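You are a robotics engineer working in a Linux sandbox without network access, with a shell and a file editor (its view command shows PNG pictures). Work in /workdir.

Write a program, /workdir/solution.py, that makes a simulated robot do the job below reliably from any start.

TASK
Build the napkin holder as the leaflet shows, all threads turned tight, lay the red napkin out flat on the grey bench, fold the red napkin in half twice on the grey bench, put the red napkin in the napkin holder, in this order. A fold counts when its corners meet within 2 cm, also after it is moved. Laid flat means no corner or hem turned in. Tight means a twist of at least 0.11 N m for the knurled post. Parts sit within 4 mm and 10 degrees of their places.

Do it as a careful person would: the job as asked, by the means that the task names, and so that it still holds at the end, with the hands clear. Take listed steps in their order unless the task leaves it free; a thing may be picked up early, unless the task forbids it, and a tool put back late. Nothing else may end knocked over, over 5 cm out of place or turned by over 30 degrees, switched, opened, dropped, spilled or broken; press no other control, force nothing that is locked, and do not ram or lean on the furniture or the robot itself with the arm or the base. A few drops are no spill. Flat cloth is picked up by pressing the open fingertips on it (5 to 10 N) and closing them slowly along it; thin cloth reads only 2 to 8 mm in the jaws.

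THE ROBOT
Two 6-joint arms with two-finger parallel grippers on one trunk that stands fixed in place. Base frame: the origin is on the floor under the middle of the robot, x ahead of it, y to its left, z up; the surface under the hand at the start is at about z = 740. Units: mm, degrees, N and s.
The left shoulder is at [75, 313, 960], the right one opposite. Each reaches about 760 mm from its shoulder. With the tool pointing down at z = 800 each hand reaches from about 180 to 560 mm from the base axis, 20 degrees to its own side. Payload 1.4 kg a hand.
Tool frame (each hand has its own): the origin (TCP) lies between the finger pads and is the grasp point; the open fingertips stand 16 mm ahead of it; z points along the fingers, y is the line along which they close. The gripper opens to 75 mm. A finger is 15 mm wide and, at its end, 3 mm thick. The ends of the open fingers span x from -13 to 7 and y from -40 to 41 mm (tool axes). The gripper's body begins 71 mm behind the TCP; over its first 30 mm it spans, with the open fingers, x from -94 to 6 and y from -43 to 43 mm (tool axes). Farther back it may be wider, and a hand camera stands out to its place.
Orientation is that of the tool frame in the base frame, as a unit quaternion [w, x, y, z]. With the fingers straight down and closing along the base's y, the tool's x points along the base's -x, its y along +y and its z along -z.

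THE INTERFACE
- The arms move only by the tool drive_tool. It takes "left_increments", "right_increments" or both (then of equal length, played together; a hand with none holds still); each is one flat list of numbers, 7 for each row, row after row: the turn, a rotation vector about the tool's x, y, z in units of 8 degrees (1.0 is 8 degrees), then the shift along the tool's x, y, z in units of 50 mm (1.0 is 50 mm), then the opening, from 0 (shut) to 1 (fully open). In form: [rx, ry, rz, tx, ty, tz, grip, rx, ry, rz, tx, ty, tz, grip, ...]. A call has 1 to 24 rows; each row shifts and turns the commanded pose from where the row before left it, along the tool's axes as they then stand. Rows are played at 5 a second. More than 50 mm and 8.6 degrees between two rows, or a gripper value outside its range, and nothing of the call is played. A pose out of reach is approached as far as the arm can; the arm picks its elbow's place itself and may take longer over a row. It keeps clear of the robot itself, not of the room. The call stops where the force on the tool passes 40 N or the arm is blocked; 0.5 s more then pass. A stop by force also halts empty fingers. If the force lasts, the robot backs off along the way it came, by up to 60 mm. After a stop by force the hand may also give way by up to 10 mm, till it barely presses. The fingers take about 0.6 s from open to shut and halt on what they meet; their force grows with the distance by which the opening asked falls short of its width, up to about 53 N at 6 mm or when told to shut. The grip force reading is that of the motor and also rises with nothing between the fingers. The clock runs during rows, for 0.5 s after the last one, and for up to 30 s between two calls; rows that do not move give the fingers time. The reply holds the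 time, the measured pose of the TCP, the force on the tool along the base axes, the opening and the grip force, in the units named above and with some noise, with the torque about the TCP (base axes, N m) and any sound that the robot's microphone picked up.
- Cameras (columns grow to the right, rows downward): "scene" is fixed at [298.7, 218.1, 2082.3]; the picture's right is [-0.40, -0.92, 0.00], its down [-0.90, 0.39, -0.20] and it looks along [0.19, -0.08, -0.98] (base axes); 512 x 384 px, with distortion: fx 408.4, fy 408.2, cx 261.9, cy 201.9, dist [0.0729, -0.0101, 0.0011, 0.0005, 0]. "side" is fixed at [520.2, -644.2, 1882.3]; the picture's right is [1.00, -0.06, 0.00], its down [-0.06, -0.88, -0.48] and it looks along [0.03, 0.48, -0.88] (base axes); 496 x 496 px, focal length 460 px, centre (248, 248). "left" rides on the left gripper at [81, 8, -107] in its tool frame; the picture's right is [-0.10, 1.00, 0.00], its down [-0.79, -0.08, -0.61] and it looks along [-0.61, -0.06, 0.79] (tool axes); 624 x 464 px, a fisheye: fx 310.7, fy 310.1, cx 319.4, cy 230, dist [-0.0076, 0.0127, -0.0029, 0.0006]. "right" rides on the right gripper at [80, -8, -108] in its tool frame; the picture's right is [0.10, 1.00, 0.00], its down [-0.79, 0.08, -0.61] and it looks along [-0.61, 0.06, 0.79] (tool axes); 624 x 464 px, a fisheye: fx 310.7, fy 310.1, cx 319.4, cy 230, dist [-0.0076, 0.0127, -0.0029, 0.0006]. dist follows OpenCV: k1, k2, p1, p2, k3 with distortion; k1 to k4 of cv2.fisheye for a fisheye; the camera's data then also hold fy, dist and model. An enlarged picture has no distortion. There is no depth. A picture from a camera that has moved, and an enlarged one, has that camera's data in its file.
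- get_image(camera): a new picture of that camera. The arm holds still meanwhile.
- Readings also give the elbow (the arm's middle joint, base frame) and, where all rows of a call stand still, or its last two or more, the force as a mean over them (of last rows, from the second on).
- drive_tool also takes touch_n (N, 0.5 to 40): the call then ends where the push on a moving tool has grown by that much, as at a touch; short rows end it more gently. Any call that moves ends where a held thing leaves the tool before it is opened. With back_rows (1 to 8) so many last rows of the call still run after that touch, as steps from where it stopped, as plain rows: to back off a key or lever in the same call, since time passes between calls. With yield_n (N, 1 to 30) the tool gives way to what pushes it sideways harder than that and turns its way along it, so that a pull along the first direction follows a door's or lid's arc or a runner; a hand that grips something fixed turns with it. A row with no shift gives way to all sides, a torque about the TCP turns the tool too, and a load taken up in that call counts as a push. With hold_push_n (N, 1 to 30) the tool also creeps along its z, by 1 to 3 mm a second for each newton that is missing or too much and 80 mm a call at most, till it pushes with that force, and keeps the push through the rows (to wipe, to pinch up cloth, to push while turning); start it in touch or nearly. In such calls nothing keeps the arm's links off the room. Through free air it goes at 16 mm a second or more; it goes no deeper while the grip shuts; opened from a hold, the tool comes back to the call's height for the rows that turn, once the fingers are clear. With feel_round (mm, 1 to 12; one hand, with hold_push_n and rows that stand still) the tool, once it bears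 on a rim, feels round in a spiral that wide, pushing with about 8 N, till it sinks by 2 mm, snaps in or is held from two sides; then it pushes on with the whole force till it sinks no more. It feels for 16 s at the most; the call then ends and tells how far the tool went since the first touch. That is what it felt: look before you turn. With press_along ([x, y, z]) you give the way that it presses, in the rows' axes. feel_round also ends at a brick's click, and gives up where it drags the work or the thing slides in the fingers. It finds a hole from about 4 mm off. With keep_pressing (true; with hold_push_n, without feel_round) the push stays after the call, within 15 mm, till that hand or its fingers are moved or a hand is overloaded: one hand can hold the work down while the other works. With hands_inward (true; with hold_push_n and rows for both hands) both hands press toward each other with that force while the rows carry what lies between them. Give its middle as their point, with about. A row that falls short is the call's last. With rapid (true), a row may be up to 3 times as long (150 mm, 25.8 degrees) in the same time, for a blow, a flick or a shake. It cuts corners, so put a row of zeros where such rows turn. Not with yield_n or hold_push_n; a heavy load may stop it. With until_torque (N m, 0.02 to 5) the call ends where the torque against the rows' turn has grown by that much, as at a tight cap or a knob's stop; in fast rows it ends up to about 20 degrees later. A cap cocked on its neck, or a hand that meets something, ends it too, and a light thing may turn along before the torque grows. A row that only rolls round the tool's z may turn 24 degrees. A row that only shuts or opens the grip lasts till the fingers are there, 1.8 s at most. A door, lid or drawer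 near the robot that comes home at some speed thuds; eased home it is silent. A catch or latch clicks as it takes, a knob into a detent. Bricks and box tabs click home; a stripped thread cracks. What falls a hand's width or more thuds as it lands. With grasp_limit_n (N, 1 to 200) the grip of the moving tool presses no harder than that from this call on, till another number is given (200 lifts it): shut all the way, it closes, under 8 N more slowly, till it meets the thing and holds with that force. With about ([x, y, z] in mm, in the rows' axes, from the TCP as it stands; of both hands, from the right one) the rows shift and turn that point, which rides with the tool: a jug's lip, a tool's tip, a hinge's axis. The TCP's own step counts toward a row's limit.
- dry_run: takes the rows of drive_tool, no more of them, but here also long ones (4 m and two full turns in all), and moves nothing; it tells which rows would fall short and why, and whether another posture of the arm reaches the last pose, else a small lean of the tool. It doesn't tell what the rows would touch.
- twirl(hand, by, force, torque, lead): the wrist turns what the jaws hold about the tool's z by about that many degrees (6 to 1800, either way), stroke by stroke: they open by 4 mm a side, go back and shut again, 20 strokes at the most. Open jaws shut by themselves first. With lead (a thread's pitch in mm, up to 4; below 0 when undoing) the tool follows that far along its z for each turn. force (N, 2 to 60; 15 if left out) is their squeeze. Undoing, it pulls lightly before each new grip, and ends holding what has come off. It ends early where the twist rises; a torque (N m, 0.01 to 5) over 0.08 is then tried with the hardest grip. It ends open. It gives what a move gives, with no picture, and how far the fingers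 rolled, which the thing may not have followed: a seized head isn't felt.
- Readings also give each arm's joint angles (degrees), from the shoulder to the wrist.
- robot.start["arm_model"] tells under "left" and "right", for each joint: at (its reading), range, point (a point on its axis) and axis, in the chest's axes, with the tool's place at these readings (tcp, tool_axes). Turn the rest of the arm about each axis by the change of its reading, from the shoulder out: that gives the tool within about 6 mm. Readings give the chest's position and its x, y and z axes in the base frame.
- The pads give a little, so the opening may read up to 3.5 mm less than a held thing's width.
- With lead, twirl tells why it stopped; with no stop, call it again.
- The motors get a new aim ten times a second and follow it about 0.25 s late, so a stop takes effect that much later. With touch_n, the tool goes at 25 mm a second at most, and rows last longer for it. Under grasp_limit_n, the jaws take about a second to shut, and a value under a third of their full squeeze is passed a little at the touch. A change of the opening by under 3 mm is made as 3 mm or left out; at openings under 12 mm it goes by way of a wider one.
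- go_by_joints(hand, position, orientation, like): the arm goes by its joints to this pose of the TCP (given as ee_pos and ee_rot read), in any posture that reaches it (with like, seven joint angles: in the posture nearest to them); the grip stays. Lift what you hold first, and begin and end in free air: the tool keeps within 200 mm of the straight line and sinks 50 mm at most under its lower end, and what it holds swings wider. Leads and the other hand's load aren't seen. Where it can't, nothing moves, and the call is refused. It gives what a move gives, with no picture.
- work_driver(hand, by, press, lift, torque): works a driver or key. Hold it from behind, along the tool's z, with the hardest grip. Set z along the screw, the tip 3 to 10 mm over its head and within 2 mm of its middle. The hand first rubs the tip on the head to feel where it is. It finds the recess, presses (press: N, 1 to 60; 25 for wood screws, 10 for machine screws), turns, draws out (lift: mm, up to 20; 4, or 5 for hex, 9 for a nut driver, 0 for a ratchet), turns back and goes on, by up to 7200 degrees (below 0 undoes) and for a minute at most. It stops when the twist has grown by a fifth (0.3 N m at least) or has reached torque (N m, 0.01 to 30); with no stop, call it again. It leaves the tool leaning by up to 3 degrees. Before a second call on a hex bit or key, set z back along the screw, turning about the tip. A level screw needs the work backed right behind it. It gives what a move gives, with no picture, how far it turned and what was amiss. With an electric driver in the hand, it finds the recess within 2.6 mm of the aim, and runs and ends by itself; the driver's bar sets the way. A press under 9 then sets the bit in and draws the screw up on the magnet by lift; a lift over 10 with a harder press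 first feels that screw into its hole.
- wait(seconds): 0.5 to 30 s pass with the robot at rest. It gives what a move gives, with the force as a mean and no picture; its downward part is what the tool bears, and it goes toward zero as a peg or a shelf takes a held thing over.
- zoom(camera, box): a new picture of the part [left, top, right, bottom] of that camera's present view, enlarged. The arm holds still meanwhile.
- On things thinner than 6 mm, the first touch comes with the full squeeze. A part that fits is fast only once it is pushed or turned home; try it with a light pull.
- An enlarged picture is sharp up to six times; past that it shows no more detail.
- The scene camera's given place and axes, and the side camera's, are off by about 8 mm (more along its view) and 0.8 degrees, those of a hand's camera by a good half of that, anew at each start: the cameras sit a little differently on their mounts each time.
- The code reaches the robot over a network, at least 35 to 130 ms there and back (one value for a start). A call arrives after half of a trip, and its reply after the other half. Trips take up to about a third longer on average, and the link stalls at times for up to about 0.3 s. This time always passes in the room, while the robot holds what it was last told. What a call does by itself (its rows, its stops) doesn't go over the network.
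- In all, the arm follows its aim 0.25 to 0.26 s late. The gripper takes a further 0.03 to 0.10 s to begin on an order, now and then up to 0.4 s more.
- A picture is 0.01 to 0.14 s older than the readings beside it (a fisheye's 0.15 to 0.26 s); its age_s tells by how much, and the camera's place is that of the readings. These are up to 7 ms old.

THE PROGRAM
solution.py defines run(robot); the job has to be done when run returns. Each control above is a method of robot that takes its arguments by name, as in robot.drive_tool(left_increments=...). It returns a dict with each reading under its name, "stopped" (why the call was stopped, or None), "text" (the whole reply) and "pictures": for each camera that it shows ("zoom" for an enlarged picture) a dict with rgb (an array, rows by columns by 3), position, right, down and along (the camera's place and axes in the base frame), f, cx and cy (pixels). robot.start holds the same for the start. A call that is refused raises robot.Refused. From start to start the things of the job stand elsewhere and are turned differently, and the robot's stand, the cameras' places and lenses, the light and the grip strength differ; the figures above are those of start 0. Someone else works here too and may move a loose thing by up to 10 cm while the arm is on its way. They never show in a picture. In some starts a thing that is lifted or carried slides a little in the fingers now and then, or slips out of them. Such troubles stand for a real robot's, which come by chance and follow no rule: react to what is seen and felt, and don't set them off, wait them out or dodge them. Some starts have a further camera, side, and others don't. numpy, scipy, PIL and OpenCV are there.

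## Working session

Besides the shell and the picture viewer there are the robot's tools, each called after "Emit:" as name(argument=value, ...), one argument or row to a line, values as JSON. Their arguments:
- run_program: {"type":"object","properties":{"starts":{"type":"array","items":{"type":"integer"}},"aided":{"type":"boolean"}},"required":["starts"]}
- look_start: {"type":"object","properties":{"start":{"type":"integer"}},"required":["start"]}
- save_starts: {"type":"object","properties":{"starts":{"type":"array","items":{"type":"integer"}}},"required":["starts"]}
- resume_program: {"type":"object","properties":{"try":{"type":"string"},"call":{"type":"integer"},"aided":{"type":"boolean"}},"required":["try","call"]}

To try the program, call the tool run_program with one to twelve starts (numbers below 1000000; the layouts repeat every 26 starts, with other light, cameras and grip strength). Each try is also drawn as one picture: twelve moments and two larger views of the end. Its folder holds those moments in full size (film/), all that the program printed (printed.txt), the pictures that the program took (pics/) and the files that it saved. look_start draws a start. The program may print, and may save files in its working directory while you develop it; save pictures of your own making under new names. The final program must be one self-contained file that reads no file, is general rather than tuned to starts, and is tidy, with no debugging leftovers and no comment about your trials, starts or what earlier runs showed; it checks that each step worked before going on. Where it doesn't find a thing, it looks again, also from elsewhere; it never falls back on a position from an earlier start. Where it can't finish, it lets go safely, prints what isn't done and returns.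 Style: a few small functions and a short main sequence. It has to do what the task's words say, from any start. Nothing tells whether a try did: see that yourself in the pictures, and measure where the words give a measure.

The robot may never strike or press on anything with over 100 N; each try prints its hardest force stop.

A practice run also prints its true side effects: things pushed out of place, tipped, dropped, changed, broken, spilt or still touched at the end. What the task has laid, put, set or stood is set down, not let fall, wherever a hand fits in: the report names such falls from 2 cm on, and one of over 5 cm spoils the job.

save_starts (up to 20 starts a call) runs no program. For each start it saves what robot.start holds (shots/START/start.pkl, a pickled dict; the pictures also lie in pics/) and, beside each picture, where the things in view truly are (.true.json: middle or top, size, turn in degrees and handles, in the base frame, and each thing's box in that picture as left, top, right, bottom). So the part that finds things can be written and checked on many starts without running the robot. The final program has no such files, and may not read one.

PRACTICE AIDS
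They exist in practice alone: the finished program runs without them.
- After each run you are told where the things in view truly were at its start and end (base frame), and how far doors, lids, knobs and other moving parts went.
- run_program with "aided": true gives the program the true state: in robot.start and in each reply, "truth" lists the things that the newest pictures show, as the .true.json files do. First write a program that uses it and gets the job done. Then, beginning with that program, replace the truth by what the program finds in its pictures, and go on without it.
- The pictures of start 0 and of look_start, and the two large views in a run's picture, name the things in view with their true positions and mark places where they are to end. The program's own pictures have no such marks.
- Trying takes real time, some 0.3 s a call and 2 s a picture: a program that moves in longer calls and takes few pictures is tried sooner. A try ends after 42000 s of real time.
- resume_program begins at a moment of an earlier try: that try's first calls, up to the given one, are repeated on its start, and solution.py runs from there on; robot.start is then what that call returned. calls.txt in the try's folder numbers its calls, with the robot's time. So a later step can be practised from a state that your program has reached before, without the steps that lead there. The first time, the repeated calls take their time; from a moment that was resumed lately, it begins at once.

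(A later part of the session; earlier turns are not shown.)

```bash
cd /workdir && cat dev/sqdata.py && cat dev/reg.py && cat src/h_handling.py
```

```text
from vc import *
import glob,io,contextlib
D=[]
for r in (156,159,167,168,*sys.argv[1:]):
    for d in sorted(glob.glob(f'/workdir/runs/{r}_start*')):
        run=d.split('/')[-1]
        for n in re.findall(r'(\d+):\S+ e\d+',open(d+'/story.txt').read()) if os.path.exists(d+'/story.txt') else []:
            name='n%02d'%int(n); v=kept(run,name); c=cl(run,name)
            if not hasattr(v,'ways') or not v.truth: continue
            tc=np.array(v.truth[0]['own_corners'])
            D.append((run,name,max(norm(a-b) for a,b in itertools.combinations(tc,2)),v.ways,v.own))
pickle.dump(D,open('/workdir/cache/sq2.pk','wb')); print(len(D))
from vc import *
import io,contextlib
def order(cloth,sig=1.5,win=21,off=3):
    frame, size = cloth.rectangle()
    cells = np.dstack(np.mgrid[8 - size[0] / 2:size[0] / 2 - 8:2, 8 - size[1] / 2:size[1] / 2 - 8:2])
    red = cv2.GaussianBlur(cloth.read(cloth.red, cells @ frame[:2, :2].T + frame[:2, 3]), (0, 0), sig)
    out=[]
    for im in (red,red.T):
        pad=np.pad(im,off,mode='edge')
        out.append(min(cv2.matchTemplate(pad[i+25:i+25+win+2*off,j:j+win+2*off],np.ascontiguousarray(im[i:i+win,j:j+win]),cv2.TM_CCOEFF_NORMED).max() for i in np.linspace(0,len(im)-25-win,6).astype(int) for j in np.linspace(0,im.shape[1]-win,9).astype(int)))
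    return min(out)
def square(cloth,r=25):
    frame,size=cloth.rectangle()
    return min(cloth.squareness(norm(cloth.plan.points[...,:2]-p[:2])<r,frame[:2,0]) for p in carry(frame,box(np.linspace(-65,65,7),np.linspace(-65,65,7),(0,))))
def folds_of(ways,own):
    f=object.__new__(Folds); f.inward,f.opened=ways; ws=[f.opened,square_to(f.opened),-f.opened,-square_to(f.opened)]
    f.brim=lambda c,w,a=0.: c.margin(w,a)-own[np.argmax(np.array(ws)@w)]
    return f
if __name__=='__main__':
  for run,name,g,ways,own in sorted(pickle.load(open('/workdir/cache/sq2.pk','rb')),key=lambda d:d[2]):
    c=cl(run,name); f=folds_of(ways,own)
    with contextlib.redirect_stdout(io.StringIO()) as o: e=f.gap(c)
    if e<32: print(run[:3],run[9:],name,'true %3.0f e %2.0f'%(g,e),'ord %.2f %.2f sq %.2f'%(order(c),order(c,1.5,27),square(c)),re.sub(r'[.\n]| +(?= )','',o.getvalue()[9:]))


# ---------------------------------------------------------------- carrying the napkin
# Pinches hold the ends of a ridge. A ridge's pose has y along the ridge and x toward the cloth that trails.

PINCH_OPENING = 42.0
HEM_INSET, SIDE_INSET = 7.0 + PINCH_OPENING / 2, 11.0  # from the hems to the middle of a pinch, along and across its closing way
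PLEAT, JAM = 1.1, 4.5  # closer jaws hold no pleat, and wider ones have jammed on a pleat with a flat top
LEANS = np.arange(0, 101, 2.5)

# Where a ridge goes as the hanging cloth is pulled out: back and up from its last place, and the fingers' lean toward the cloth.
# It waits at the hang, goes through the swing at a stop per row, and slowly through the touchdown. Then the jaws open by `parting`.
# `rise` gives the shares of the way to the hang that are gone at half height, at full height, and later.
Pull = collections.namedtuple("Pull", "hang swing touchdown parting rise", defaults=[(0.2, 0.4, 0.7)])
HEM_PULL = Pull([(359, 355, 40), (359, 335, 40)], [(231, 297, 36), (124, 202, 25), (39, 91, 12)], [(-10, 44, 7), (-20, 29, 5), (-10, 10, 3), (0, 2, 0)], 55)
ROUGH_PULL = Pull([(290, 372, 0), (290, 352, 0)], [(175, 325, 0), (80, 240, -5), (22, 130, -12), (5, 50, -15)], [(0, 13, -15)], 55)
FOLD_PULL = Pull([(245, 208, 22), (245, 188, 22)], [(165, 168, 22), (100, 100, 24), (58, 46, 27)], [(28, 17, 30), (0, 10, 30)], 18)
RELAY_PULL = Pull([(174, 228, 18), (176, 196, 18), (203, 190, 18)], [(130, 165, 18), (70, 100, 17), (34, 46, 16)], [(12, 17, 15), (0, 8, 14)], 18, (0.05, 0.15, 0.6))
# Over the holder's far side. The cloth's end whips back if it slides off that while the hands are low, and lands slack if they are high.
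STOW_PULL = Pull([(234, 240, 18), (234, 186, 18)], [], [(207, 175, 20), (163, 168, 22), (110, 122, 28), *np.linspace((82, 95, 32), (38, 73, 32), 11),
                                                        (15, 27, 22), (0, 8, 14)], 18, RELAY_PULL.rise)


def within_reach(hand, tools, most=14.0, slack=5.0):
    """The tool poses, leaning outward about the fingertips as far as the reach needs, by `most` from one to the next."""
    tips = tools[:, :3, 3] + tools[:, :3, :3] @ FINGERTIPS
    axes = unit(np.cross((tips - shoulder(hand.side)) * [1, 1, 0], Z))

    def leant(leans):
        turns = Rotation.from_rotvec((axes * leans[..., None]).reshape(-1, 3), degrees=True).as_matrix()
        out = np.tile(tools, (len(leans), 1, 1, 1))
        out[..., :3, :3] = turns.reshape(len(leans), -1, 3, 3) @ tools[:, :3, :3]
        out[..., :3, 3] = tips - out[..., :3, :3] @ FINGERTIPS
        return out

    room = hand.slack(leant(LEANS[:, None]))
    need = LEANS[np.argmax(room >= np.minimum(slack, room.max(0)), 0)]
    order = np.arange(len(need))
    return leant((need - most * np.abs(order[:, None] - order)).max(1)[None])[0], need


def sweep(rig, stops, step=30.0, **options):
    """Move hands together through poses, given as equally long lists."""
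    paths = {hand: [] for hand in stops}
    last = {hand: hand.aim for hand in stops}
    for goals in zip(*stops.values()):
        count = max(len(hand.line(goal, step, last[hand])) for hand, goal in zip(stops, goals))
        for hand, goal in zip(stops, goals):
            paths[hand] += [(blend(last[hand], goal, (i + 1) / count), hand.opening) for i in range(count)]
            last[hand] = goal
    return rig.drive(paths, **options)


def bench_room(room, points, overhang=0.0):
    """How far points of the bench top are from its edges and from the things on it."""
    edges = (BENCH_SIZE / 2 + overhang - np.abs(carry(inv(room.bench), points)[..., :2])).min(-1)
    things = room.clutter + [Block(room.holder, (HOLDER_HALF, HOLDER_HALF, 99)), Block(room.board, (*BOARD_HALF, 99))]
    return np.min([edges] + [block.distance(points) for block in things], 0)


def part_gap(room, tools, widths):
    """How near a hand that goes through poses comes to the parts that stand in the holder."""
    balls = place_balls(tools, np.concatenate([hand_balls(width) for width in widths]))
    balls = np.linspace(balls[:-1], balls[1:], 4)
    balls = balls[within(balls[..., :3], room.holder, HOLDER_HALF + 50) & (balls @ [0, 0, 1, -1] < BENCH_Z + 95)]
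    return min(((block.distance(balls[:, :3]) - balls[:, 3]).min(initial=99) for part in room.parts for block in part.blocks()), default=99)


def free_place(room, size, yaw, wanted, overhang=0.0):
    """A place for a rectangle of cloth, clear of other things and near a wanted point."""
    spots = carry(turn(Z, yaw), box(*(np.linspace(-s / 2, s / 2, 11) for s in size), (0,)))
    middles = box(np.arange(300, 620, 10), np.arange(-200, 240, 10), (CLOTH_Z,))
    margins = bench_room(room, middles[:, None] + spots, overhang).min(1)
    scores = np.minimum(margins, 18 + margins / 10) - norm((middles[:, :2] - wanted) * [0.15, 0.05])
    return flat_pose(*middles[scores.argmax(), :2], yaw, CLOTH_Z)


# `skew` is that of the cloth there, to the ridge. An exact pinch is aimed by the hand's camera, and an even one has to draw in both sides alike.
# `tilt` lowers the finger that stands ahead on the closing way. At a brim the fingers lean outward with their straight sides to the cloth,
# so as to take nothing but the lower layer's hem.
Pinch = collections.namedtuple("Pinch", "place closing cost skew exact even opening press tilt drift brim leans",
                               defaults=(0.0, 0.0, True, False, PINCH_OPENING, 12.0, 1.5, 0.0, False, (0, 10, 20, 27, 38)))


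class Carry:
    """A way for the hands to take the napkin by a ridge and bring that through `stops`. `pinches` gives the choices for each of its ends."""

    roll = 0.0  # the fingers' lean toward the cloth as they take it
    berth = 7.0  # the least distance to keep from the holder's parts

    def __init__(self, room, pinches, inward, widest=0.0):
        self.room, self.grips, self.cost = room, {}, np.inf
        places = np.array([choices[0].place for choices in pinches])
        if len(places) == 2:
            inward = square_to(places[1] - places[0]) * np.sign(square_to(places[1] - places[0]) @ inward)
        self.start = flat_pose(*places.mean(0), heading(inward), level(room, places.mean(0)))
        self.span = self.width = norm(places[-1] - places[0])
        self.widest = max(widest, self.span) * (len(places) - 1)
        self.pinches = {np.sign(square_to(inward) @ (choices[0].place - places.mean(0))): choices for choices in pinches}
        self.shifts = dict.fromkeys(room.rig.hands, 0.0)

    def tools(self, hand, sign, pinch, grip, span):
        righting = swivel(Z, -pinch.skew * np.clip(np.arange(len(self.stops) - 1) / 2, 0, 1))
        tools, leans = within_reach(hand, moved(self.stops[1:] @ shift(y=sign * span / 2) @ righting @ grip, self.shifts[hand]))
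        return np.r_[[self.start @ shift(y=sign * self.span / 2) @ turn(Y, -self.roll) @ grip], tools], leans

    def ways(self, hand, sign, most=9):
        """The cheapest ways in which a hand can carry one end: (cost, tool poses, pinch, grip)."""
        found, outward = [], sign * self.start[:3, 1]
        options = [(pinch.cost + (lean / 13) ** 2, pinch, flat_pose(*pinch.place, heading(pinch.closing), level(self.room, pinch.place) + abs(lean) / 10)
                    @ turn(X, lean) @ turn(Z, yaw) @ DOWN @ pose(-FINGERTIPS))
                   for pinch in self.pinches[sign] for lean in {*pinch.leans, *np.negative(pinch.leans)} for yaw in (90, -90)]
        options = [(cost + max(0, 280 - self.span) * max(0, 0.45 + outward @ tool[:3, 2]) / 4 * abs(sign), pinch, tool)
                   for cost, pinch, tool in options if not pinch.brim or (outward @ tool[:3, [0, 2]]).max() < 0]
        for cost, pinch, tool in sorted(options, key=lambda option: option[0]):
            if len(found) < most and hand.slack(tool) > 2.5:
                grip = inv(self.start @ shift(y=sign * self.span / 2)) @ tool
                paths, leans = zip(*[self.tools(hand, sign, pinch, grip, span) for span in {self.span, self.widest}])
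                tools, leans = np.concatenate(paths), np.concatenate(leans)
                margin = hand.slack(tools).min()
                if margin > 1:
                    margin = min(margin, self.room.clearance(hand, moved(tools, (8 + self.roll / 3) * Z), pinch.opening, other=False)[0],
                                 self.room.clearance(hand, moved(tools[1:], 8 * Z), self.parting, other=False).min(),
                                 trunk_gap(hand, hand.pushing(tools[0], -pinch.press * Z, FINGERTIPS), hand_balls(pinch.opening)) + 11)
                if margin > 1:
                    gaps = [part_gap(self.room, np.array([moved(tools[0], 30 * Z), tools[0]]), (0, pinch.opening))]
                    margin = min(margin, 1 + (min(gaps + [part_gap(self.room, path, (0, self.parting)) for path in paths]) - self.berth) / 3)
                if margin > 1:
                    found.append((cost + leans.max() / 6 + leans[-1] / 4 + 2 * max(0, 5 - margin), tools, pinch, grip))
        return found

    def plan(self, hand=None):
        """Choose the grips, for both hands or for the given one; the cost stays infinite where there are none."""
        hands = [hand] if hand else self.room.rig.hands
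        signs = [0] if hand else [hand.side * np.sign(self.stops[:, 1, 1].sum()) for hand in hands]
        for ways in sorted(itertools.product(*map(self.ways, hands, signs)), key=lambda ways: sum(way[0] for way in ways)):
            cost = sum(way[0] for way in ways)
            if cost < self.cost and len(ways) == 2:
                gap = min(arms_apart(dict(zip(hands, tools))) for tools in zip(ways[0][1], ways[1][1]))
                cost += np.inf if gap < 6 else max(0, 20 - gap) / 3
            if cost < self.cost:
                self.cost, self.grips = cost, {hand: (sign, *way[2:]) for hand, sign, way in zip(hands, signs, ways)}
        return self

    def turned(self, way):
        """Where a direction of the napkin points after the move."""
        return turn(Z, heading(self.stops[-1, :3, 1]) - heading(self.start[:3, 1]))[:2, :2] @ way

    def paths(self, first, last=None):
        return {hand: self.tools(hand, *grip, self.width)[0][first:last] for hand, grip in self.grips.items()}

    def approach(self, cloth, openings):
        """Bring the hands over their places, and see that the napkin still lies there."""
        require(self.grips, "the hands cannot reach the napkin")
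        for hand, path in self.paths(0, 1).items():
            travel(self.room, hand, moved(backed(path[0], 25), 25 * Z), openings[hand])
        require(lies_still(self.room, cloth), "the napkin has been moved")


class Drape(Carry):
    """Pinch the napkin, lift it till it hangs, and pull it out on the bench. As the jaws open, the trailing finger stands still."""

    def __init__(self, room, pinches, inward, end, pull, widest=0.0):
        super().__init__(room, pinches, inward, widest)
        self.end, self.pull, self.parting = end, pull, pull.parting
        back, height, lean = pull.hang[0]
        lift = [blend(self.start, end @ shift(back), share) @ shift(z=z) @ turn(Y, -share * lean)
                for share, z in zip((0, 0, *pull.rise, 1), (0, 50, 0.55 * height, *[height + 25] * 3))]
        lay = [end @ shift(x, 0, z) @ turn(Y, -lean) for x, z, lean in pull.hang + pull.swing + pull.touchdown]
        self.stops = np.array(lift + lay + [lay[-1] @ shift(-pull.parting / 2, 0, z) for z in (0, 70)])

    def held(self):
        return all(hand.width > PLEAT for hand in self.grips)

    def take(self, cloth):
        """Returns by how much the hands' own cameras corrected their places, or nothing if a hand has no hold."""
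        return take_pleats(self.room.rig, cloth, {hand: (path[0], self.grips[hand][1]) for hand, path in self.paths(0, 1).items()})

    def through(self, first, last, step):
        """Go through stops; where the robot halts on the way, go on from the next one."""
        hand = next(iter(self.grips))
        for _ in range(3):
            if not sweep(self.room.rig, self.paths(first, last), step):
                break
            path = self.paths(first, last)[hand]
            first += min(len(path) - 1, norm(path[:, :3, 3] - at(hand.pose)).argmin() + 1)

    def play(self, cloth):
        rig, (swing, landing) = self.room.rig, 6 + np.cumsum((len(self.pull.hang), len(self.pull.swing)))
        self.approach(cloth, {hand: grip[1].opening for hand, grip in self.grips.items()})
        shifts = self.take(cloth)
        require(shifts, "a pinch did not take")
        self.shifts = shifts
        self.through(1, 6, 40)
        if self.widest > self.span and self.held():
            self.stretch()
        self.through(6, 7, 30)
        rig.update(rig.robot.wait(seconds=1.0))
        watch_hang(self)
        self.through(7, swing, 15)
        if self.pull.swing:
            for hand in self.grips:
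                hand.catch_up()
            rig.drive({hand: [(tool, 0) for tool in path] for hand, path in self.paths(swing, landing).items()}, rapid=True)
        self.through(landing, -2, 14)
        print("   down", [hand.width for hand in self.grips])
        self.leave()

    def stretch(self):
        """Move the hands apart till the soft arms begin to lag, as the cloth between them comes taut."""
        left, right = self.room.rig.hands
        lags = [norm(at(left.aim) - at(right.aim)) - norm(at(left.pose) - at(right.pose))]
        while self.width < self.widest and self.held() and lags[-1] < min(lags) + 7:
            self.width = min(self.width + 12, self.widest)
            sweep(self.room.rig, self.paths(5, 6))
            lags.append(norm(at(left.aim) - at(right.aim)) - norm(at(left.pose) - at(right.pose)))
        self.width -= max(0, lags[-1] - min(lags) - 5)

    def leave(self):
        rig, paths, shares = self.room.rig, self.paths(-3), np.linspace(0, 1, 2 + self.parting // 15)[1:]
        opening = {hand: [(blend(*path[:2], share), share * self.parting) for share in shares] for hand, path in paths.items()}
        rising = {hand: [(blend(*path[1:], share), self.parting) for share in (0, 0.35, 1)] for hand, path in paths.items()}
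        if rig.drive({hand: opening[hand] + rising[hand] for hand in paths}):
            rig.drive({hand: rising[hand][:1] * 3 + rising[hand] for hand in paths})
        rig.drive({hand: [(path[-1], max(self.parting, PINCH_OPENING))] * 2 for hand, path in paths.items()})


class Tweak(Drape):
    """Pinch the upper layer of the folded napkin beside the crease, and draw it back a little over the lower one."""

    parting = 30

    def __init__(self, room, pinches):
        Carry.__init__(self, room, [[pinch] for pinch in pinches], pinches[0].closing)
        self.stops = np.array([self.start @ shift(x, 0, z) for x, z in ((0, 0), (4, 6), (-11, 4), (-11, 50))])

    def play(self, cloth):
        self.approach(cloth, {hand: grip[1].opening for hand, grip in self.grips.items()})
        self.shifts = self.take(cloth)
        require(self.shifts, "a pinch did not take")
        self.through(1, 2, 10)
        self.room.rig.settle({hand: path[0] for hand, path in self.paths(1, 2).items()}, 2.0, 1)
        watch_pinch(self.room.rig, 'pulled')
        self.leave()


class Scoop(Drape):
    """Take a folded napkin by its last fold: the lower finger skims the bench and gets under the fold as the jaws shut."""

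    berth = 1.0
    bite = ((-8, 30), (-2, 26), (4, 20), (8, 14), (10, 0), (10, 0), (10, 0))  # the lower fingertip's way from the fold, and the opening

    def __init__(self, room, pinches, end, pull, roll):
        super().__init__(room, [[pinch] for pinch in pinches], -pinches[0].closing, end, pull)
        self.roll = roll

    def take(self, cloth):
        rig, paths, shifts = self.room.rig, self.paths(0, 1), dict.fromkeys(self.grips, np.zeros(3))

        def tool(hand, ahead, opening, rise):
            return moved(paths[hand][0], self.start[:3, :3] @ (ahead * X + turn(Y, -self.roll)[:3, 0] * max(opening, 3) / 2 + rise * Z) + shifts[hand])

        hovers = lambda: {hand: tool(hand, *self.bite[0], 10) for hand in paths}
        sweep(rig, {hand: [hover] for hand, hover in hovers().items()}, 20)
        rig.settle(hovers(), 2.0, 1)
        shifts = {hand: seen_shift(hand, cloth, self.grips[hand][1], shifts[hand]) for hand in paths}
        rig.settle(hovers(), 1.3, 3)
        lags = {hand: at(hand.aim) - at(hover) for hand, hover in hovers().items()}
        rig.drive({hand: [(hand.pushing(moved(tool(hand, *self.bite[0], rise), lags[hand]), -force * Z, FINGERTIPS), hand.opening)
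                          for rise, force in ((6, 0), (3, 0), (1, 1), (0, 3), (0, 4))] for hand in paths})
        watch_pinch(rig, 'before')
        floors = {hand: np.clip((carry(hand.pose, FINGERTIPS) - carry(tool(hand, *self.bite[0], 0), FINGERTIPS))[2], -4, 9) for hand in paths}
        print("   floors", [(carry(hand.pose, FINGERTIPS) - carry(tool(hand, *self.bite[0], 0), FINGERTIPS), hand.force.round()) for hand in paths])
        push = 2 * self.start[:3, 0] - 4 * Z
        rows = {hand: [(hand.pushing(moved(tool(hand, *step, floors[hand]), lags[hand]), push, FINGERTIPS), step[1]) for step in self.bite] for hand in paths}
        stop = rig.drive(rows)
        if stop:
            rig.drive({hand: rows[hand][-4:] for hand in paths})
        wait_for_squeeze(rig, paths)
        print("   scooped", stop and stop[:60], [hand.width for hand in paths], [(carry(hand.pose, FINGERTIPS) - carry(tool(hand, *self.bite[-1], floors[hand]), FINGERTIPS), hand.force.round()) for hand in paths])
        watch_pinch(rig, 'shut')
        self.shifts, bites = shifts, {hand: [moved(hand.pose, 4 * Z)] for hand in paths}
        if self.held():
            self.through(1, 2, 25)
        if not self.held():
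            sweep(rig, bites, 15)
        return shifts if self.held() else {}


class Slide(Carry):
    """Press a fingertip of each hand on the napkin at two spots, and move these on the bench: both by a motion, or apart till they are `widest`."""

    parting = 0

    def __init__(self, room, spots, motion=np.eye(4), widest=0.0):
        along = unit(spots[1] - spots[0])
        pinches = [[Pinch(spot, turn(Z, by)[:2, :2] @ along, opening=0, press=6) for by in range(0, 180, 30)] for spot in spots]
        super().__init__(room, pinches, square_to(along), widest)
        shares = np.linspace(0, 1, 2 + int(apart(self.start, motion @ self.start)[1] / 5))
        self.stops = np.array([blend(self.start, motion @ self.start, share) for share in shares])

    def play(self, cloth):
        rig, paths = self.room.rig, self.paths(0)
        self.approach(cloth, dict.fromkeys(paths, 0))
        for width in np.arange(self.widest, self.span, -8)[::-1]:
            self.width = width
            paths = {hand: [*paths[hand], *path] for hand, path in self.paths(-1).items()}
        sweep(rig, {hand: [moved(path[0], 6 * Z)] for hand, path in paths.items()}, 20)
        rig.settle({hand: moved(path[0], 6 * Z) for hand, path in paths.items()}, 2.0, 1)

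        def pressed(hand, index, by, share=1.0):
            return hand.pushing(moved(paths[hand][index], by), -share * self.grips[hand][1].press * Z, FINGERTIPS), 0

        steps = [(0, 3 * Z, 0), (0, 0, 0), (0, 0, 0.3), (0, 0, 0.7), *((i, 0) for i in range(len(paths[rig.left])))]
        if not rig.drive({hand: [pressed(hand, *step) for step in steps] for hand in paths}):
            lags = {hand: np.clip(carry(path[-1], FINGERTIPS) - carry(hand.pose, FINGERTIPS), -18, 18) * [1, 1, 0] for hand, path in paths.items()}
            print("   lags", [lag.round() for lag in lags.values()])
            rig.drive({hand: [pressed(hand, -1, share * lag) for share in (0.5, 1)] for hand, lag in lags.items()})
        sweep(rig, {hand: [moved(hand.pose, rise * Z) for rise in (0, 10, 50)] for hand in paths}, 20)


class Iron(Carry):
    """Flatten a corner that has curled up: one finger pins the cloth while the other opens over the curl. A small arch then bends it the other way."""

    # For a small curl: the jaws' way out toward the corner, their rise, press and opening, and the tilt that lifts the outer finger.
    strokes = ([(0, 0, force, 0, 8) for force in (0, 4, 8)] + [(width / 2, width / 14, 8, width, 8) for width in (12, 18, 23, 27, 27)]
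               + [(13.5, 1, 8, 27, 4)] + [(13.5, 0, 12, width, 0) for width in (27, 27, 22, 17, 13, 13, 13, 17, 22, 27, 31, 31)])

    def __init__(self, room, cloth, tip):
        inward = unit(tip.ways.sum(0))
        self.scale = np.clip(0.4 + norm(cloth.outline - tip.place).min() / 19, 1, 2)
        self.parting = 32 * self.scale
        super().__init__(room, [[Pinch(tip.place + 34 * self.scale * inward, inward, opening=self.parting)]], inward)
        self.stops = np.array([self.start, self.start @ shift(-14 * self.scale)])

    def play(self, cloth):
        self.approach(cloth, dict.fromkeys(self.grips, 0))
        (hand, (tool, _)), = self.paths(0).items()
        hand.go(moved(tool, 24 * Z), 20)
        hand.settle(moved(tool, 24 * Z + seen_shift(hand, cloth, self.grips[hand][1], 0 * Z)), 1.5, 4)
        rest, outward = moved(hand.aim, -24 * Z), -self.start[:3, 0]
        self.room.rig.drive({hand: [(hand.pushing(moved(tilted(rest, -outward[:2], tilt), self.scale * (way * outward + rise * Z)), -force * Z, FINGERTIPS),
                                     self.scale * width) for way, rise, force, width, tilt in [(0, 10, 0, 0, 4), *self.strokes]]})
        sweep(self.room.rig, {hand: [moved(hand.pose, rise * Z) for rise in (0, 10, 50)]}, 20)


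def tilted(tool, way, by):
    """The tool with the finger that stands ahead on a way lowered."""
    return tool @ pose(FINGERTIPS) @ turn(X, by * np.sign(tool[:2, 1] @ way)) @ pose(-FINGERTIPS)


def take_pleats(rig, cloth, targets):
    """Pinch, and pinch anew where the jaws are empty, jammed, or off the middle that they are to hold; returns the corrections of all hands, or of none."""
    shifts, tilts = dict.fromkeys(targets, np.zeros(3)), {hand: pinch.tilt for hand, (_, pinch) in targets.items()}
    deeper = dict(shifts)
    for other_tilt in (3.0, 0.0, 1.5, 1.5):
        pinches = {hand: pinch for hand, (_, pinch) in targets.items()}
        tools = {hand: moved(tilted(tool, pinch.closing, tilts[hand]), 8 * Z + deeper[hand]) for hand, (tool, pinch) in targets.items()}
        sweep(rig, {hand: [moved(tool, shifts[hand])] for hand, tool in tools.items()}, 20)
        rig.settle({hand: moved(tool, shifts[hand]) for hand, tool in tools.items()}, 2.0, 1)
        shifts.update({hand: seen_shift(hand, cloth, pinch, shifts[hand]) for hand, pinch in pinches.items() if pinch.exact})
        for hand, tool in tools.items():
            shifts[hand] = next((share * shifts[hand] for share in (1, 0.7, 0.4) if hand.slack(moved(tool, share * shifts[hand])) > 0), 0 * Z)
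        rig.settle({hand: moved(tool, shifts[hand]) for hand, tool in tools.items()}, 1.3, 3)
        watch_pinch(rig, 'before')
        press_and_close(rig, pinches)
        watch_pinch(rig, 'shut')
        for hand, pinch in pinches.items():
            miss = off_middle(hand, cloth, pinch) if pinch.even and hand.width > PLEAT else 0.0
            print("   pinched", hand.name, "tilt", round(tilts[hand], 1), "width", hand.width, *["miss", round(miss, 1)] * pinch.even)
            tilts[hand] = tilts[hand] - np.clip(miss / 7, -1.3, 1.3) if pinch.even else other_tilt
            if hand.width > PLEAT and (not pinch.even or abs(miss) < 7.5 and hand.width < JAM):
                del targets[hand]
            elif pinch.even and hand.width <= PLEAT:
                deeper[hand] = deeper[hand] + 3 * np.r_[unit(cloth.centre - pinch.place), 0]
        if not targets:
            return {hand: shifts[hand] + deeper[hand] for hand in shifts}
        if all(pinch.even for pinch in pinches.values()):
            press_and_open(rig, {hand: pinches[hand] for hand in targets})
        else:
            let_go(rig, {hand: pinches[hand].opening for hand in targets}, 6)
    return {}


def press_through(rig, rests, pinches, steps):
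    """Press the fingertips on the cloth by shares of the full press and at openings, with a jiggle that keeps the joints from sticking."""
    return rig.drive({hand: [(hand.pushing(drifted(rests[hand], pinch, width), -share * pinch.press * Z, FINGERTIPS) @ shift(0.6 * (i % 2)), width)
                             for i, (share, width) in enumerate(steps(hand))] for hand, pinch in pinches.items()})


def drifted(tool, pinch, width):
    return moved(tool, np.r_[pinch.closing, 0] * pinch.drift * (pinch.opening - width) / 2)


def press_and_close(rig, pinches):
    rests = {hand: moved(hand.aim, -9 * Z) for hand in pinches}
    press_through(rig, rests, pinches, lambda hand: [(share, hand.opening) for share in (0, 0.3, 0.6, 1, 1)])
    if press_through(rig, rests, pinches, lambda hand: [(1, width) for width in (*np.arange(hand.opening, 11, -5)[1:], 0, 0)]):
        press_through(rig, rests, pinches, lambda hand: [(1, hand.width)] * 2 + [(1, 0)] * 3)
    sweep(rig, {hand: [drifted(rest, pinches[hand], 0)] for hand, rest in rests.items()}, 15)
    wait_for_squeeze(rig, pinches)


def press_and_open(rig, pinches):
    """Undo pinches, so that the cloth lies flat again."""
    rests = {hand: hand.aim for hand in pinches}
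    press_through(rig, rests, pinches, lambda hand: [(0.5, width) for width in (0, 0, *np.linspace(12, pinches[hand].opening, 7), pinches[hand].opening)])
    sweep(rig, {hand: [rest, moved(rest, 8 * Z)] for hand, rest in rests.items()}, 15)


def wait_for_squeeze(rig, hands):
    for _ in range(8):
        if any(hand.squeeze < 25 and hand.width > PLEAT for hand in hands):
            rig.update(rig.robot.wait(seconds=0.7))


def let_go(rig, openings, height):
    rig.drive({hand: [(backed(hand.aim, by), width) for by, width in ((6, hand.opening), (6, opening), (6, opening), (height, opening))]
               for hand, opening in openings.items()})
```

```bash
cd /workdir && ./st.sh 170
```

```text
04:15
167: drag BUILT17 1:27 r 2:26 r 3:30 r 4:19 r 5:24 r 6:22 r 7:28 r 8:74 H 9:97 FLAT43 10:97 F 11:(2,9) b1,0,1 w 12:(11,13) b10,8,6 T 13:(11,13) b10,7,7 F 14:<13> e16 drag TWIST-pop [the holder is not where it w] 15:<13> e16 drag 16:<13> e16 drag 17:<13> e15 STOW 18:<10> e14 DONE54 STOW11 19:<18> e35 STOW 20:<29> e54 STOW 21:<33> e60 END | 61min
60: drag [a rail does not come up as i] [a rail does not snap in] [a rail does not snap in] [a rail has shifted in the ri] BUILT24 1:23 r 2:31 r 3:72 H 4:98 FLAT34 5:98 F 6:(6,9) b1,1,2 w 7:(13,14) b10,8,7 T 8:(13,15) b8,7,8 F 9:<17> e15 drag 10:<17> e15 STOW 11:<20> e16 DONE45 STOW15 12:<16> e13 noplan END | 48min
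69: drag [a post slipped out of the le] [a rail does not come up as i] [a rail slipped out of the le] [the left hand missed a rail] [a rail does not come up as i] [a rail slipped out of the le] BUILT23 1:29 r 2:28 r 3:72 r 4:74 r 5:71 i* 6:71 H 7:95 i* 8:95 s 9:100 FLAT40 10:100 F 11:(1,1) b1,-0,-1 w 12:(6,8) b6,7,5 T 13:(7,8) b6,3,4 w* 14:(7,8) b6,6,4 F 15:<15> e26 R 16:<20> e33 [the corners of the second fo] 17:<20> r 18:<48> r 19:(11,19) r* 20:27 r 21:47 r 22:55 r 23:55 r STOPPED END | 75min
76: drag [a post slipped out of the le] [no hand can get at a post] [no hand can get at a post] [no hand can get at a post] [no hand can get at a post] [no hand can get at a post] [no hand can get at a post] [no hand can get at a post] [no hand can get at a post] [no hand can get at a post] [no hand can get at a post] END | 11min
79: drag BUILT19 1:28 r 2:48 H 3:97 FLAT24 4:97 F 5:(4,13) b1,0,-1 w 6:(9,14) b6,8,9 T 7:(9,14) b4,5,8 F 8:<13> e14 drag [a rail does not snap in] [a rail has shifted in the ri] 9:<13> e156 [the corners of the second fo] 10:<13> drag 11:<13> r 12:26 r 13:35 r 14:64 H 15:82 s 16:77 s 17:75 r 18:56 H 19:85 s 20:87 s 21:85 H 22:80 s 23:93 s 24:96 s 25:96 s 26:97 r 27:75 r 28:76 i* STOPPED END | 75min
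82: drag [the holder cannot be brought] drag [the right hand cannot reach ] BUILT20 1:27 drag TWIST-pop [the holder is not where it w] 2:27 r 3:51 r 4:73 H 5:98 s 6:97 s 7:95 s 8:96 r 9:73 i* 10:74 i* 11:73 H 12:90 s 13:90 s 14:87 s 15:97 i* 16:98 s 17:98 H 18:93 s 19:93 s 20:94 s 21:94 s 22:95 r 23:74 i* 24:73 r 25:73 H 26:95 r 27:74 i* 28:73 i* 29:74 H 30:92 s 31:93 s 32:85 H 33:89 s 34:90 s 35:96 r 36:74 H 37:95 s 38:98 i* 39:98 FLAT68 40:98 F 41:(2,4) b-0,1,-1 w 42:(10,14) b10,9,7 T 43:(9,14) b10,7,9 F STOPPED END | 79min
84: BUILT19 1:28 r 2:54 H 3:95 s 4:99 FLAT25 5:99 F 6:(2,3) b-0,-0,1 w 7:(7,10) b8,11,12 T 8:(7,10) b8,11,10 F 9:<14> e20 drag TWIST [the holder is not where it w] 10:<14> e20 drag [the holder cannot be brought] 11:<14> e20 drag [the holder cannot be brought] 12:<14> e20 STOW 13:<15> e21 STOW15 [a pinch did not take] 14:<13> e22 STOW15 [a pinch did not take] 15:<13> e21 STOW15 [a pinch did not take] 16:<13> e21 STOW11 [a pinch did not take] 17:<14> e21 STOW15 [a pinch did not take] 18:<13> e21 STOW15 [a pinch did not take] 19:<13> r* 20:34 drag 21:34 r 22:29 r 23:47 r 24:62 H 25:96 FLAT60 26:96 F 27:(3,10) b-1,-0,2 w 28:(9,12) b7,9,5 T 29:(9,12) b6,9,4 F 30:<16> e32 [the corners of the second fo] 31:<16> u 32:48 r 33:69 H STOPPED END | 77min
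88: BUILT19 1:28 r 2:33 r 3:43 r 4:45 r 5:77 H 6:97 FLAT32 7:97 F 8:(2,4) b-0,1,1 w 9:(9,10) b7,10,10 T 10:(9,10) b7,11,10 F 11:<13> e12 drag 12:<13> e12 drag [the holder cannot be brought] 13:<13> e11 drag [the holder cannot be brought] 14:<13> e11 STOW20 15:<13> e10 DONE43 STOW 16:<15> e10 STOW 17:<16> e12 STOW 18:<15> e15 END | 49min
91: drag BUILT21 1:28 r 2:70 H 3:96 FLAT27 4:96 F 5:(7,13) b-1,-0,-1 w 6:(11,19) b6,7,6 T 7:(10,18) b7,7,6 F 8:<19> e11 drag 9:<19> e12 drag [the holder cannot be brought] 10:<19> e11 STOW 11:<20> e13 DONE48 STOW11 12:<15> e15 noplan END | 53min
92: drag [a post slipped out of the le] [a rail does not snap in] BUILT23 1:30 r 2:47 r 3:71 i* 4:71 i* 5:70 H 6:93 i* 7:93 i* 8:93 r 9:75 i* 10:75 i* 11:75 H 12:95 i* 13:95 s 14:99 i* 15:100 r 16:76 H 17:97 i* 18:97 s 19:99 FLAT48 20:99 F 21:(4,9) b0,-0,0 w 22:(6,13) b5,5,7 T 23:(6,13) b6,6,7 F 24:<12> e15 drag 25:<12> e14 STOW 26:<13> e13 DONE57 STOW 27:<14> e12 STOW 28:<13> e13 STOW 29:<13> e12 END | 62min
97: [no hand can get at a post] [the fingers of the two hands] [the fingers of the two hands] BUILT21 1:26 r 2:76 H 3:92 s 4:99 FLAT27 5:99 F 6:(3,5) b1,1,0 w 7:(10,12) b11,9,6 T 8:(10,12) b11,5,6 F 9:<14> e14 drag 10:<14> e13 STOW [a pinch did not take] 11:<12> e18 STOW [a pinch did not take] 12:<13> e18 STOW20 [a pinch did not take] 13:<13> e16 STOW [a pinch did not take] 14:<13> e19 STOW [a pinch did not take] 15:<13> e18 STOW20 [a pinch did not take] 16:<13> drag 17:<13> drag 18:<13> u 19:48 r 20:53 H 21:96 s 22:99 FLAT51 23:99 F 24:(4,8) b1,0,0 w 25:(14,19) b16,11,8 T 26:(13,18) b16,12,7 F 27:<19> e17 drag 28:<19> e17 STOW 29:<12> e17 DONE62 noplan END | 62min
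98: drag BUILT19 1:29 r 2:57 r 3:74 H 4:74 s 5:69 r 6:56 H 7:82 s 8:83 s 9:83 H 10:71 i* 11:72 i* 12:72 T 13:73 s 14:75 r 15:66 i* 16:67 i* 17:66 H 18:91 s 19:95 FLAT48 20:95 F 21:(19,29) b11,20,25 [the corners of the first fol] 22:(19,29) u 23:78 H 24:92 s 25:94 s 26:97 s 27:94 s 28:93 H 29:86 s 30:87 s 31:83 r 32:69 H 33:88 s 34:92 s 35:95 s 36:95 s 37:99 FLAT68 38:99 F 39:(2,5) b-1,1,0 w 40:(9,17) b12,8,6 T 41:(10,17) b12,9,6 F STOPPED END | 76min
```

```bash
cd /workdir && python3 build.py tests/hooks.py tests/full0.py && cd dev && time ../py sqdata.py 170 && time ../py reg.py
```

```text
184
168 210 n11 true   7 e 10 ord 0.93 0.95 sq 0.69 [ 4 5 -14 6 5 10 7 2]
168 210 n12 true   7 e 11 ord 0.95 0.96 sq 0.68 [ 4 4 -12 5 4 9 11 2]
168 210 n13 true   7 e 11 ord 0.96 0.97 sq 0.68 [ 5 4 -11 6 5 10 11 1]
168 210 n10 true   7 e 10 ord 0.93 0.96 sq 0.70 [ 6 6 -15 5 5 10 9 1]
159 158 n26 true   8 e 12 ord 0.97 0.96 sq 0.66 [ 10 4 -10 4 11 5 12 3]
168 75 n23 true   9 e 13 ord 0.74 0.81 sq 0.64 [12 2 -6 8 7 13 9 10]
168 75 n25 true   9 e 14 ord 0.75 0.92 sq 0.68 [ 8 5 -13 5 5 14 9 2]
168 75 n24 true   9 e 15 ord 0.83 0.90 sq 0.67 [ 9 6 -15 11 7 15 8 4]
159 158 n24 true   9 e 15 ord 0.96 0.95 sq 0.69 [ 15 4 -12 4 14 5 12 3]
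168 75 n21 true  10 e 15 ord 0.83 0.90 sq 0.61 [ 14 5 -13 7 11 15 10 4]
168 75 n22 true  10 e 15 ord 0.83 0.90 sq 0.60 [ 14 5 -13 7 12 15 10 4]
167 57 n10 true  10 e 11 ord 0.87 0.96 sq 0.70 [ 6 9 -23 6 6 11 10 2]
168 75 n26 true  10 e 14 ord 0.85 0.96 sq 0.65 [10 3 -7 5 14 6 11 2]
170 167 n18 true  10 e 14 ord 0.82 0.83 sq 0.58 [ 7 8 -20 5 5 14 10 10]
167 58 n13 true  10 e 19 ord 0.90 0.92 sq 0.65 [18 2 -6 19 10 0 8 3]
168 211 n17 true  11 e 22 ord 0.84 0.84 sq 0.65 [15 3 -7 22 17 3 12 4]
168 73 n09 true  12 e 13 ord 0.95 0.95 sq 0.65 [ 13 9 -24 5 10 7 8 3]
168 73 n10 true  12 e 13 ord 0.95 0.95 sq 0.65 [ 13 9 -24 5 10 7 8 3]
168 73 n11 true  12 e 13 ord 0.95 0.95 sq 0.66 [ 13 9 -24 4 10 7 8 2]
168 73 n12 true  12 e 13 ord 0.95 0.95 sq 0.65 [ 13 9 -24 4 10 8 8 2]
168 74 n35 true  12 e 12 ord 0.93 0.95 sq 0.70 [ 10 4 -11 6 9 5 12 2]
168 74 n36 true  12 e 12 ord 0.93 0.95 sq 0.70 [ 10 4 -12 6 9 6 12 2]
168 74 n37 true  12 e 12 ord 0.93 0.95 sq 0.70 [ 10 4 -11 6 9 5 12 2]
170 97 n29 true  12 e 17 ord 0.72 0.72 sq 0.64 [ 14 7 -18 5 13 10 9 17]
170 97 n11 true  12 e 18 ord 0.76 0.84 sq 0.64 [18 2 -5 16 13 1 7 8]
159 159 n15 true  12 e 13 ord 0.87 0.86 sq 0.52 [ 8 7 -19 13 9 5 7 8]
170 92 n24 true  12 e 15 ord 0.84 0.88 sq 0.66 [ 15 5 -13 4 11 3 9 2]
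170 92 n25 true  12 e 14 ord 0.83 0.88 sq 0.65 [ 14 6 -16 5 11 5 9 2]
159 132 n10 true  12 e 15 ord 0.69 0.89 sq 0.68 [ 13 4 -10 15 12 2 8 5]
167 58 n12 true  12 e 16 ord 0.98 0.97 sq 0.70 [16 1 -4 6 9 4 10 2]
167 53 n30 true  12 e 18 ord 0.62 0.76 sq 0.64 [ 11 18 -47 18 8 17 7 16]
159 185 n14 true  13 e 19 ord 0.81 0.86 sq 0.61 [ 11 4 -10 3 5 19 8 7]
168 211 n15 true  13 e 15 ord 0.87 0.82 sq 0.65 [14 2 -4 15 12 7 14 11]
170 88 n15 true  13 e  9 ord 0.94 0.97 sq 0.70 [ 6 6 -17 7 4 6 9 2]
170 167 n14 true  13 e 17 ord 0.88 0.91 sq 0.55 [ 11 4 -11 2 17 11 9 5]
170 167 n15 true  13 e 17 ord 0.88 0.91 sq 0.56 [ 11 5 -12 2 17 14 8 6]
170 167 n16 true  13 e 17 ord 0.88 0.91 sq 0.55 [ 11 4 -12 2 17 11 9 5]
170 167 n17 true  13 e 14 ord 0.88 0.91 sq 0.56 [ 11 5 -12 2 14 11 8 5]
170 79 n08 true  13 e 15 ord 0.70 0.90 sq 0.63 [ 15 7 -19 4 14 0 10 5]
170 97 n13 true  13 e 16 ord 0.75 0.80 sq 0.65 [16 2 -4 10 15 1 5 7]
170 97 n15 true  13 e 18 ord 0.66 0.78 sq 0.66 [15 3 -8 11 18 0 7 7]
159 107 n12 true  13 e 14 ord 0.90 0.95 sq 0.65 [ 2 9 -25 13 2 14 11 3]
167 53 n29 true  13 e 19 ord 0.66 0.76 sq 0.63 [ 12 19 -50 17 7 19 8 16]
170 97 n12 true  13 e 18 ord 0.74 0.85 sq 0.66 [18 3 -7 13 16 1 8 8]
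170 97 n14 true  13 e 19 ord 0.80 0.82 sq 0.65 [16 3 -8 12 19 1 8 9]
168 211 n16 true  13 e 19 ord 0.65 0.69 sq 0.63 [ 6 5 -15 19 0 9 7 18]
170 84 n14 true  13 e 22 ord 0.71 0.80 sq 0.67 [14 3 -7 14 22 0 11 9]
170 84 n15 true  13 e 21 ord 0.75 0.79 sq 0.68 [13 2 -6 12 21 1 12 10]
170 84 n16 true  13 e 20 ord 0.74 0.80 sq 0.67 [14 2 -5 11 20 -0 11 10]
170 84 n18 true  13 e 21 ord 0.72 0.74 sq 0.69 [15 3 -8 16 21 0 12 15]
167 53 n31 true  13 e 18 ord 0.62 0.83 sq 0.65 [ 12 17 -46 16 8 18 9 11]
167 53 n32 true  13 e 19 ord 0.62 0.81 sq 0.65 [ 12 18 -48 16 9 19 8 13]
170 92 n28 true  13 e 12 ord 0.87 0.91 sq 0.70 [ 12 5 -14 4 7 5 6 3]
170 92 n29 true  13 e 11 ord 0.87 0.90 sq 0.69 [11 3 -8 1 6 3 6 3]
170 88 n11 true  13 e 11 ord 0.91 0.95 sq 0.68 [ 8 5 -13 7 5 6 11 3]
170 88 n12 true  13 e 11 ord 0.91 0.95 sq 0.69 [ 8 5 -13 7 6 6 11 3]
170 88 n13 true  13 e 10 ord 0.92 0.95 sq 0.68 [ 8 5 -13 6 6 6 10 3]
170 88 n14 true  13 e 11 ord 0.92 0.95 sq 0.69 [ 8 5 -13 7 4 6 11 3]
170 92 n26 true  13 e 12 ord 0.89 0.93 sq 0.69 [12 3 -8 2 5 7 6 2]
159 54 n12 true  13 e 12 ord 0.89 0.92 sq 0.54 [ 9 2 -6 9 8 8 12 3]
159 54 n26 true  13 e 12 ord 0.97 0.96 sq 0.64 [ 12 7 -18 3 6 8 12 3]
159 185 n16 true  14 e 17 ord 0.85 0.87 sq 0.64 [ 9 7 -18 5 2 17 9 8]
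170 84 n17 true  14 e 22 ord 0.76 0.79 sq 0.66 [12 2 -5 9 22 0 11 11]
170 97 n09 true  14 e 15 ord 0.70 0.88 sq 0.70 [15 1 -3 6 6 6 8 2]
170 97 n10 true  14 e 15 ord 0.69 0.88 sq 0.70 [15 1 -4 5 6 6 8 2]
170 84 n09 true  14 e 18 ord 0.87 0.91 sq 0.59 [ 17 7 -19 13 13 18 10 4]
170 84 n10 true  14 e 19 ord 0.83 0.91 sq 0.60 [ 16 7 -19 11 13 19 9 4]
170 84 n11 true  14 e 19 ord 0.82 0.91 sq 0.58 [ 17 7 -19 12 13 19 9 4]
170 84 n12 true  14 e 19 ord 0.85 0.91 sq 0.58 [ 17 7 -20 12 13 19 9 4]
170 92 n27 true  14 e 12 ord 0.87 0.91 sq 0.69 [ 12 5 -13 4 7 3 5 3]
168 210 n08 true  14 e 11 ord 0.81 0.92 sq 0.67 [ 10 7 -18 9 8 10 11 5]
168 210 n09 true  14 e 11 ord 0.93 0.96 sq 0.67 [ 9 7 -19 9 8 11 11 2]
159 185 n12 true  14 e 23 ord 0.78 0.84 sq 0.50 [11 3 -7 5 3 23 8 10]
167 77 n18 true  14 e 17 ord 0.79 0.86 sq 0.58 [ 10 6 -15 9 4 17 8 8]
168 67 n08 true  14 e 23 ord 0.86 0.89 sq 0.60 [ 16 8 -21 12 10 23 8 7]
170 88 n18 true  15 e 14 ord 0.81 0.87 sq 0.55 [ 5 1 -3 4 0 14 11 5]
167 53 n28 true  15 e 25 ord 0.70 0.74 sq 0.65 [ 9 21 -56 19 6 25 10 17]
167 77 n19 true  15 e 11 ord 0.82 0.91 sq 0.67 [ 8 4 -10 7 -1 11 8 3]
170 69 n15 true  15 e 25 ord 0.90 0.93 sq 0.63 [ 3 19 -50 19 2 25 8 3]
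170 84 n13 true  15 e 21 ord 0.71 0.78 sq 0.69 [ 21 4 -12 20 18 3 11 13]
170 91 n12 true  15 e 14 ord 0.89 0.96 sq 0.70 [ 2 8 -22 9 2 2 14 1]
170 88 n16 true  15 e 10 ord 0.93 0.97 sq 0.70 [ 3 9 -25 7 5 3 10 2]
159 107 n10 true  16 e 15 ord 0.89 0.93 sq 0.65 [ 4 8 -22 15 4 12 9 4]
168 211 n11 true  16 e 20 ord 0.84 0.86 sq 0.62 [20 -1 4 6 20 4 11 6]
168 211 n12 true  16 e 20 ord 0.84 0.86 sq 0.63 [19 -1 2 6 20 4 11 6]
168 211 n13 true  16 e 20 ord 0.85 0.86 sq 0.63 [20 -1 3 6 19 4 11 6]
168 211 n14 true  16 e 20 ord 0.85 0.87 sq 0.62 [20 -1 3 6 20 4 11 6]
170 60 n12 true  16 e 12 ord 0.86 0.90 sq 0.70 [12 3 -9 3 8 6 6 3]
167 71 n34 true  16 e 11 ord 0.98 0.98 sq 0.68 [ 9 5 -13 4 5 6 11 1]
159 159 n17 true  16 e 10 ord 0.88 0.87 sq 0.39 [ 6 5 -13 10 9 2 7 7]
159 54 n10 true  16 e  9 ord 0.86 0.95 sq 0.70 [ 9 4 -12 1 9 7 8 3]
167 59 n12 true  16 e 12 ord 0.91 0.95 sq 0.68 [ 7 7 -18 7 5 11 12 3]
170 88 n17 true  16 e 12 ord 0.93 0.94 sq 0.68 [ 6 6 -16 8 3 6 12 4]
168 67 n20 true  17 e 12 ord 0.88 0.91 sq 0.67 [ 12 4 -12 8 9 5 10 2]
168 67 n21 true  17 e 12 ord 0.87 0.91 sq 0.67 [ 12 4 -12 8 9 3 9 2]
168 67 n22 true  17 e 14 ord 0.87 0.92 sq 0.67 [ 14 5 -12 10 10 4 8 3]
168 67 n23 true  17 e 12 ord 0.86 0.91 sq 0.67 [ 12 5 -14 8 9 3 9 2]
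167 59 n13 true  17 e 13 ord 0.94 0.98 sq 0.67 [ 3 6 -16 9 3 10 13 1]
167 53 n51 true  17 e 15 ord 0.93 0.96 sq 0.63 [ 8 6 -16 7 1 12 15 1]
168 211 n18 true  17 e 26 ord 0.45 0.74 sq 0.62 [ 14 11 -30 26 10 21 11 5]
159 54 n24 true  17 e 16 ord 0.96 0.96 sq 0.68 [ 16 6 -15 4 14 4 10 2]
170 60 n09 true  17 e 15 ord 0.83 0.89 sq 0.66 [ 15 6 -16 4 10 12 7 2]
170 60 n10 true  17 e 16 ord 0.80 0.87 sq 0.64 [ 16 6 -15 4 10 13 8 2]
167 61 n12 true  18 e 12 ord 0.98 0.98 sq 0.66 [ 10 7 -20 4 4 12 12 1]
159 132 n12 true  18 e 22 ord 0.89 0.92 sq 0.60 [ 13 14 -37 20 11 22 10 3]
159 132 n14 true  18 e 26 ord 0.59 0.61 sq 0.63 [ 16 12 -32 21 14 -5 16 26]
159 133 n14 true  18 e 25 ord 0.88 0.89 sq 0.59 [ 12 7 -19 15 20 25 6 6]
170 91 n08 true  19 e 12 ord 0.92 0.96 sq 0.69 [ 5 4 -11 4 6 7 12 2]
170 91 n09 true  19 e 13 ord 0.94 0.96 sq 0.70 [ 9 2 -4 5 6 7 13 2]
170 91 n10 true  19 e 12 ord 0.91 0.96 sq 0.69 [ 4 5 -12 4 5 8 12 3]
167 53 n50 true  19 e 20 ord 0.94 0.94 sq 0.60 [ 9 8 -21 12 0 15 20 4]
170 97 n27 true  19 e 17 ord 0.94 0.93 sq 0.66 [ 17 5 -14 3 13 11 10 4]
170 97 n28 true  19 e 17 ord 0.94 0.93 sq 0.66 [ 17 7 -17 4 14 10 11 4]
170 91 n11 true  20 e 13 ord 0.87 0.95 sq 0.71 [ 7 5 -13 11 2 -1 13 2]
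167 52 n24 true  20 e 20 ord 0.76 0.87 sq 0.59 [18 2 -4 10 20 4 7 7]
170 60 n11 true  20 e 14 ord 0.83 0.88 sq 0.64 [13 2 -4 1 8 14 6 8]
167 61 n34 true  21 e 17 ord 0.74 0.70 sq 0.50 [12 -5 13 14 14 17 8 17]
167 71 n35 true  22 e 19 ord 0.93 0.93 sq 0.54 [ 7 11 -31 7 7 15 19 3]
159 133 n32 true  23 e 14 ord 0.97 0.97 sq 0.63 [ 7 3 -8 0 6 3 14 2]
159 80 n12 true  23 e 32 ord 0.51 0.63 sq 0.49 [ 5 6 -16 29 11 32 7 25]
159 55 n11 true  23 e 21 ord 0.57 0.76 sq 0.61 [20 -1 2 10 21 17 7 10]
159 132 n16 true  24 e 31 ord 0.60 0.59 sq 0.61 [ 19 6 -15 31 4 4 15 28]
159 133 n34 true  26 e 12 ord 0.98 0.98 sq 0.62 [ 5 6 -15 1 4 9 12 1]
167 53 n52 true  27 e 27 ord 0.62 0.79 sq 0.47 [ 11 11 -30 20 -1 25 27 7]
167 53 n53 true  27 e 27 ord 0.61 0.79 sq 0.46 [ 11 11 -31 20 -0 24 27 7]
167 53 n54 true  27 e 28 ord 0.64 0.80 sq 0.47 [ 12 11 -30 21 0 25 28 7]
167 53 n55 true  27 e 27 ord 0.60 0.79 sq 0.46 [ 11 11 -31 20 -0 25 27 7]
167 53 n56 true  27 e 27 ord 0.61 0.79 sq 0.47 [ 11 11 -31 20 2 25 27 7]
167 53 n49 true  30 e 29 ord 0.87 0.89 sq 0.61 [ 9 20 -52 24 6 29 14 7]
167 57 n11 true  41 e 16 ord 0.83 0.86 sq 0.65 [ 10 4 -11 16 9 6 16 8]
168 72 n14 true  47 e 16 ord 0.82 0.81 sq 0.54 [ 9 3 -7 6 7 16 14 13]
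168 72 n15 true  47 e 16 ord 0.82 0.81 sq 0.54 [ 9 3 -7 5 6 16 14 13]
168 72 n16 true  47 e 16 ord 0.82 0.81 sq 0.54 [ 9 3 -7 6 6 16 14 13]
168 72 n17 true  47 e 16 ord 0.82 0.81 sq 0.54 [ 9 3 -7 6 6 16 14 13]
159 80 n14 true  59 e 31 ord 0.78 0.76 sq 0.65 [16 -6 17 31 19 0 19 15]
168 73 n17 true  71 e 21 ord 0.66 0.66 sq 0.33 [ 12 4 -10 4 10 17 10 21]
168 73 n16 true  74 e 23 ord 0.64 0.63 sq 0.34 [ 13 4 -10 6 9 18 11 23]
real	0m12.853s
user	0m12.379s
sys	0m0.794s

real	1m38.441s
user	1m36.897s
sys	0m1.300s
```

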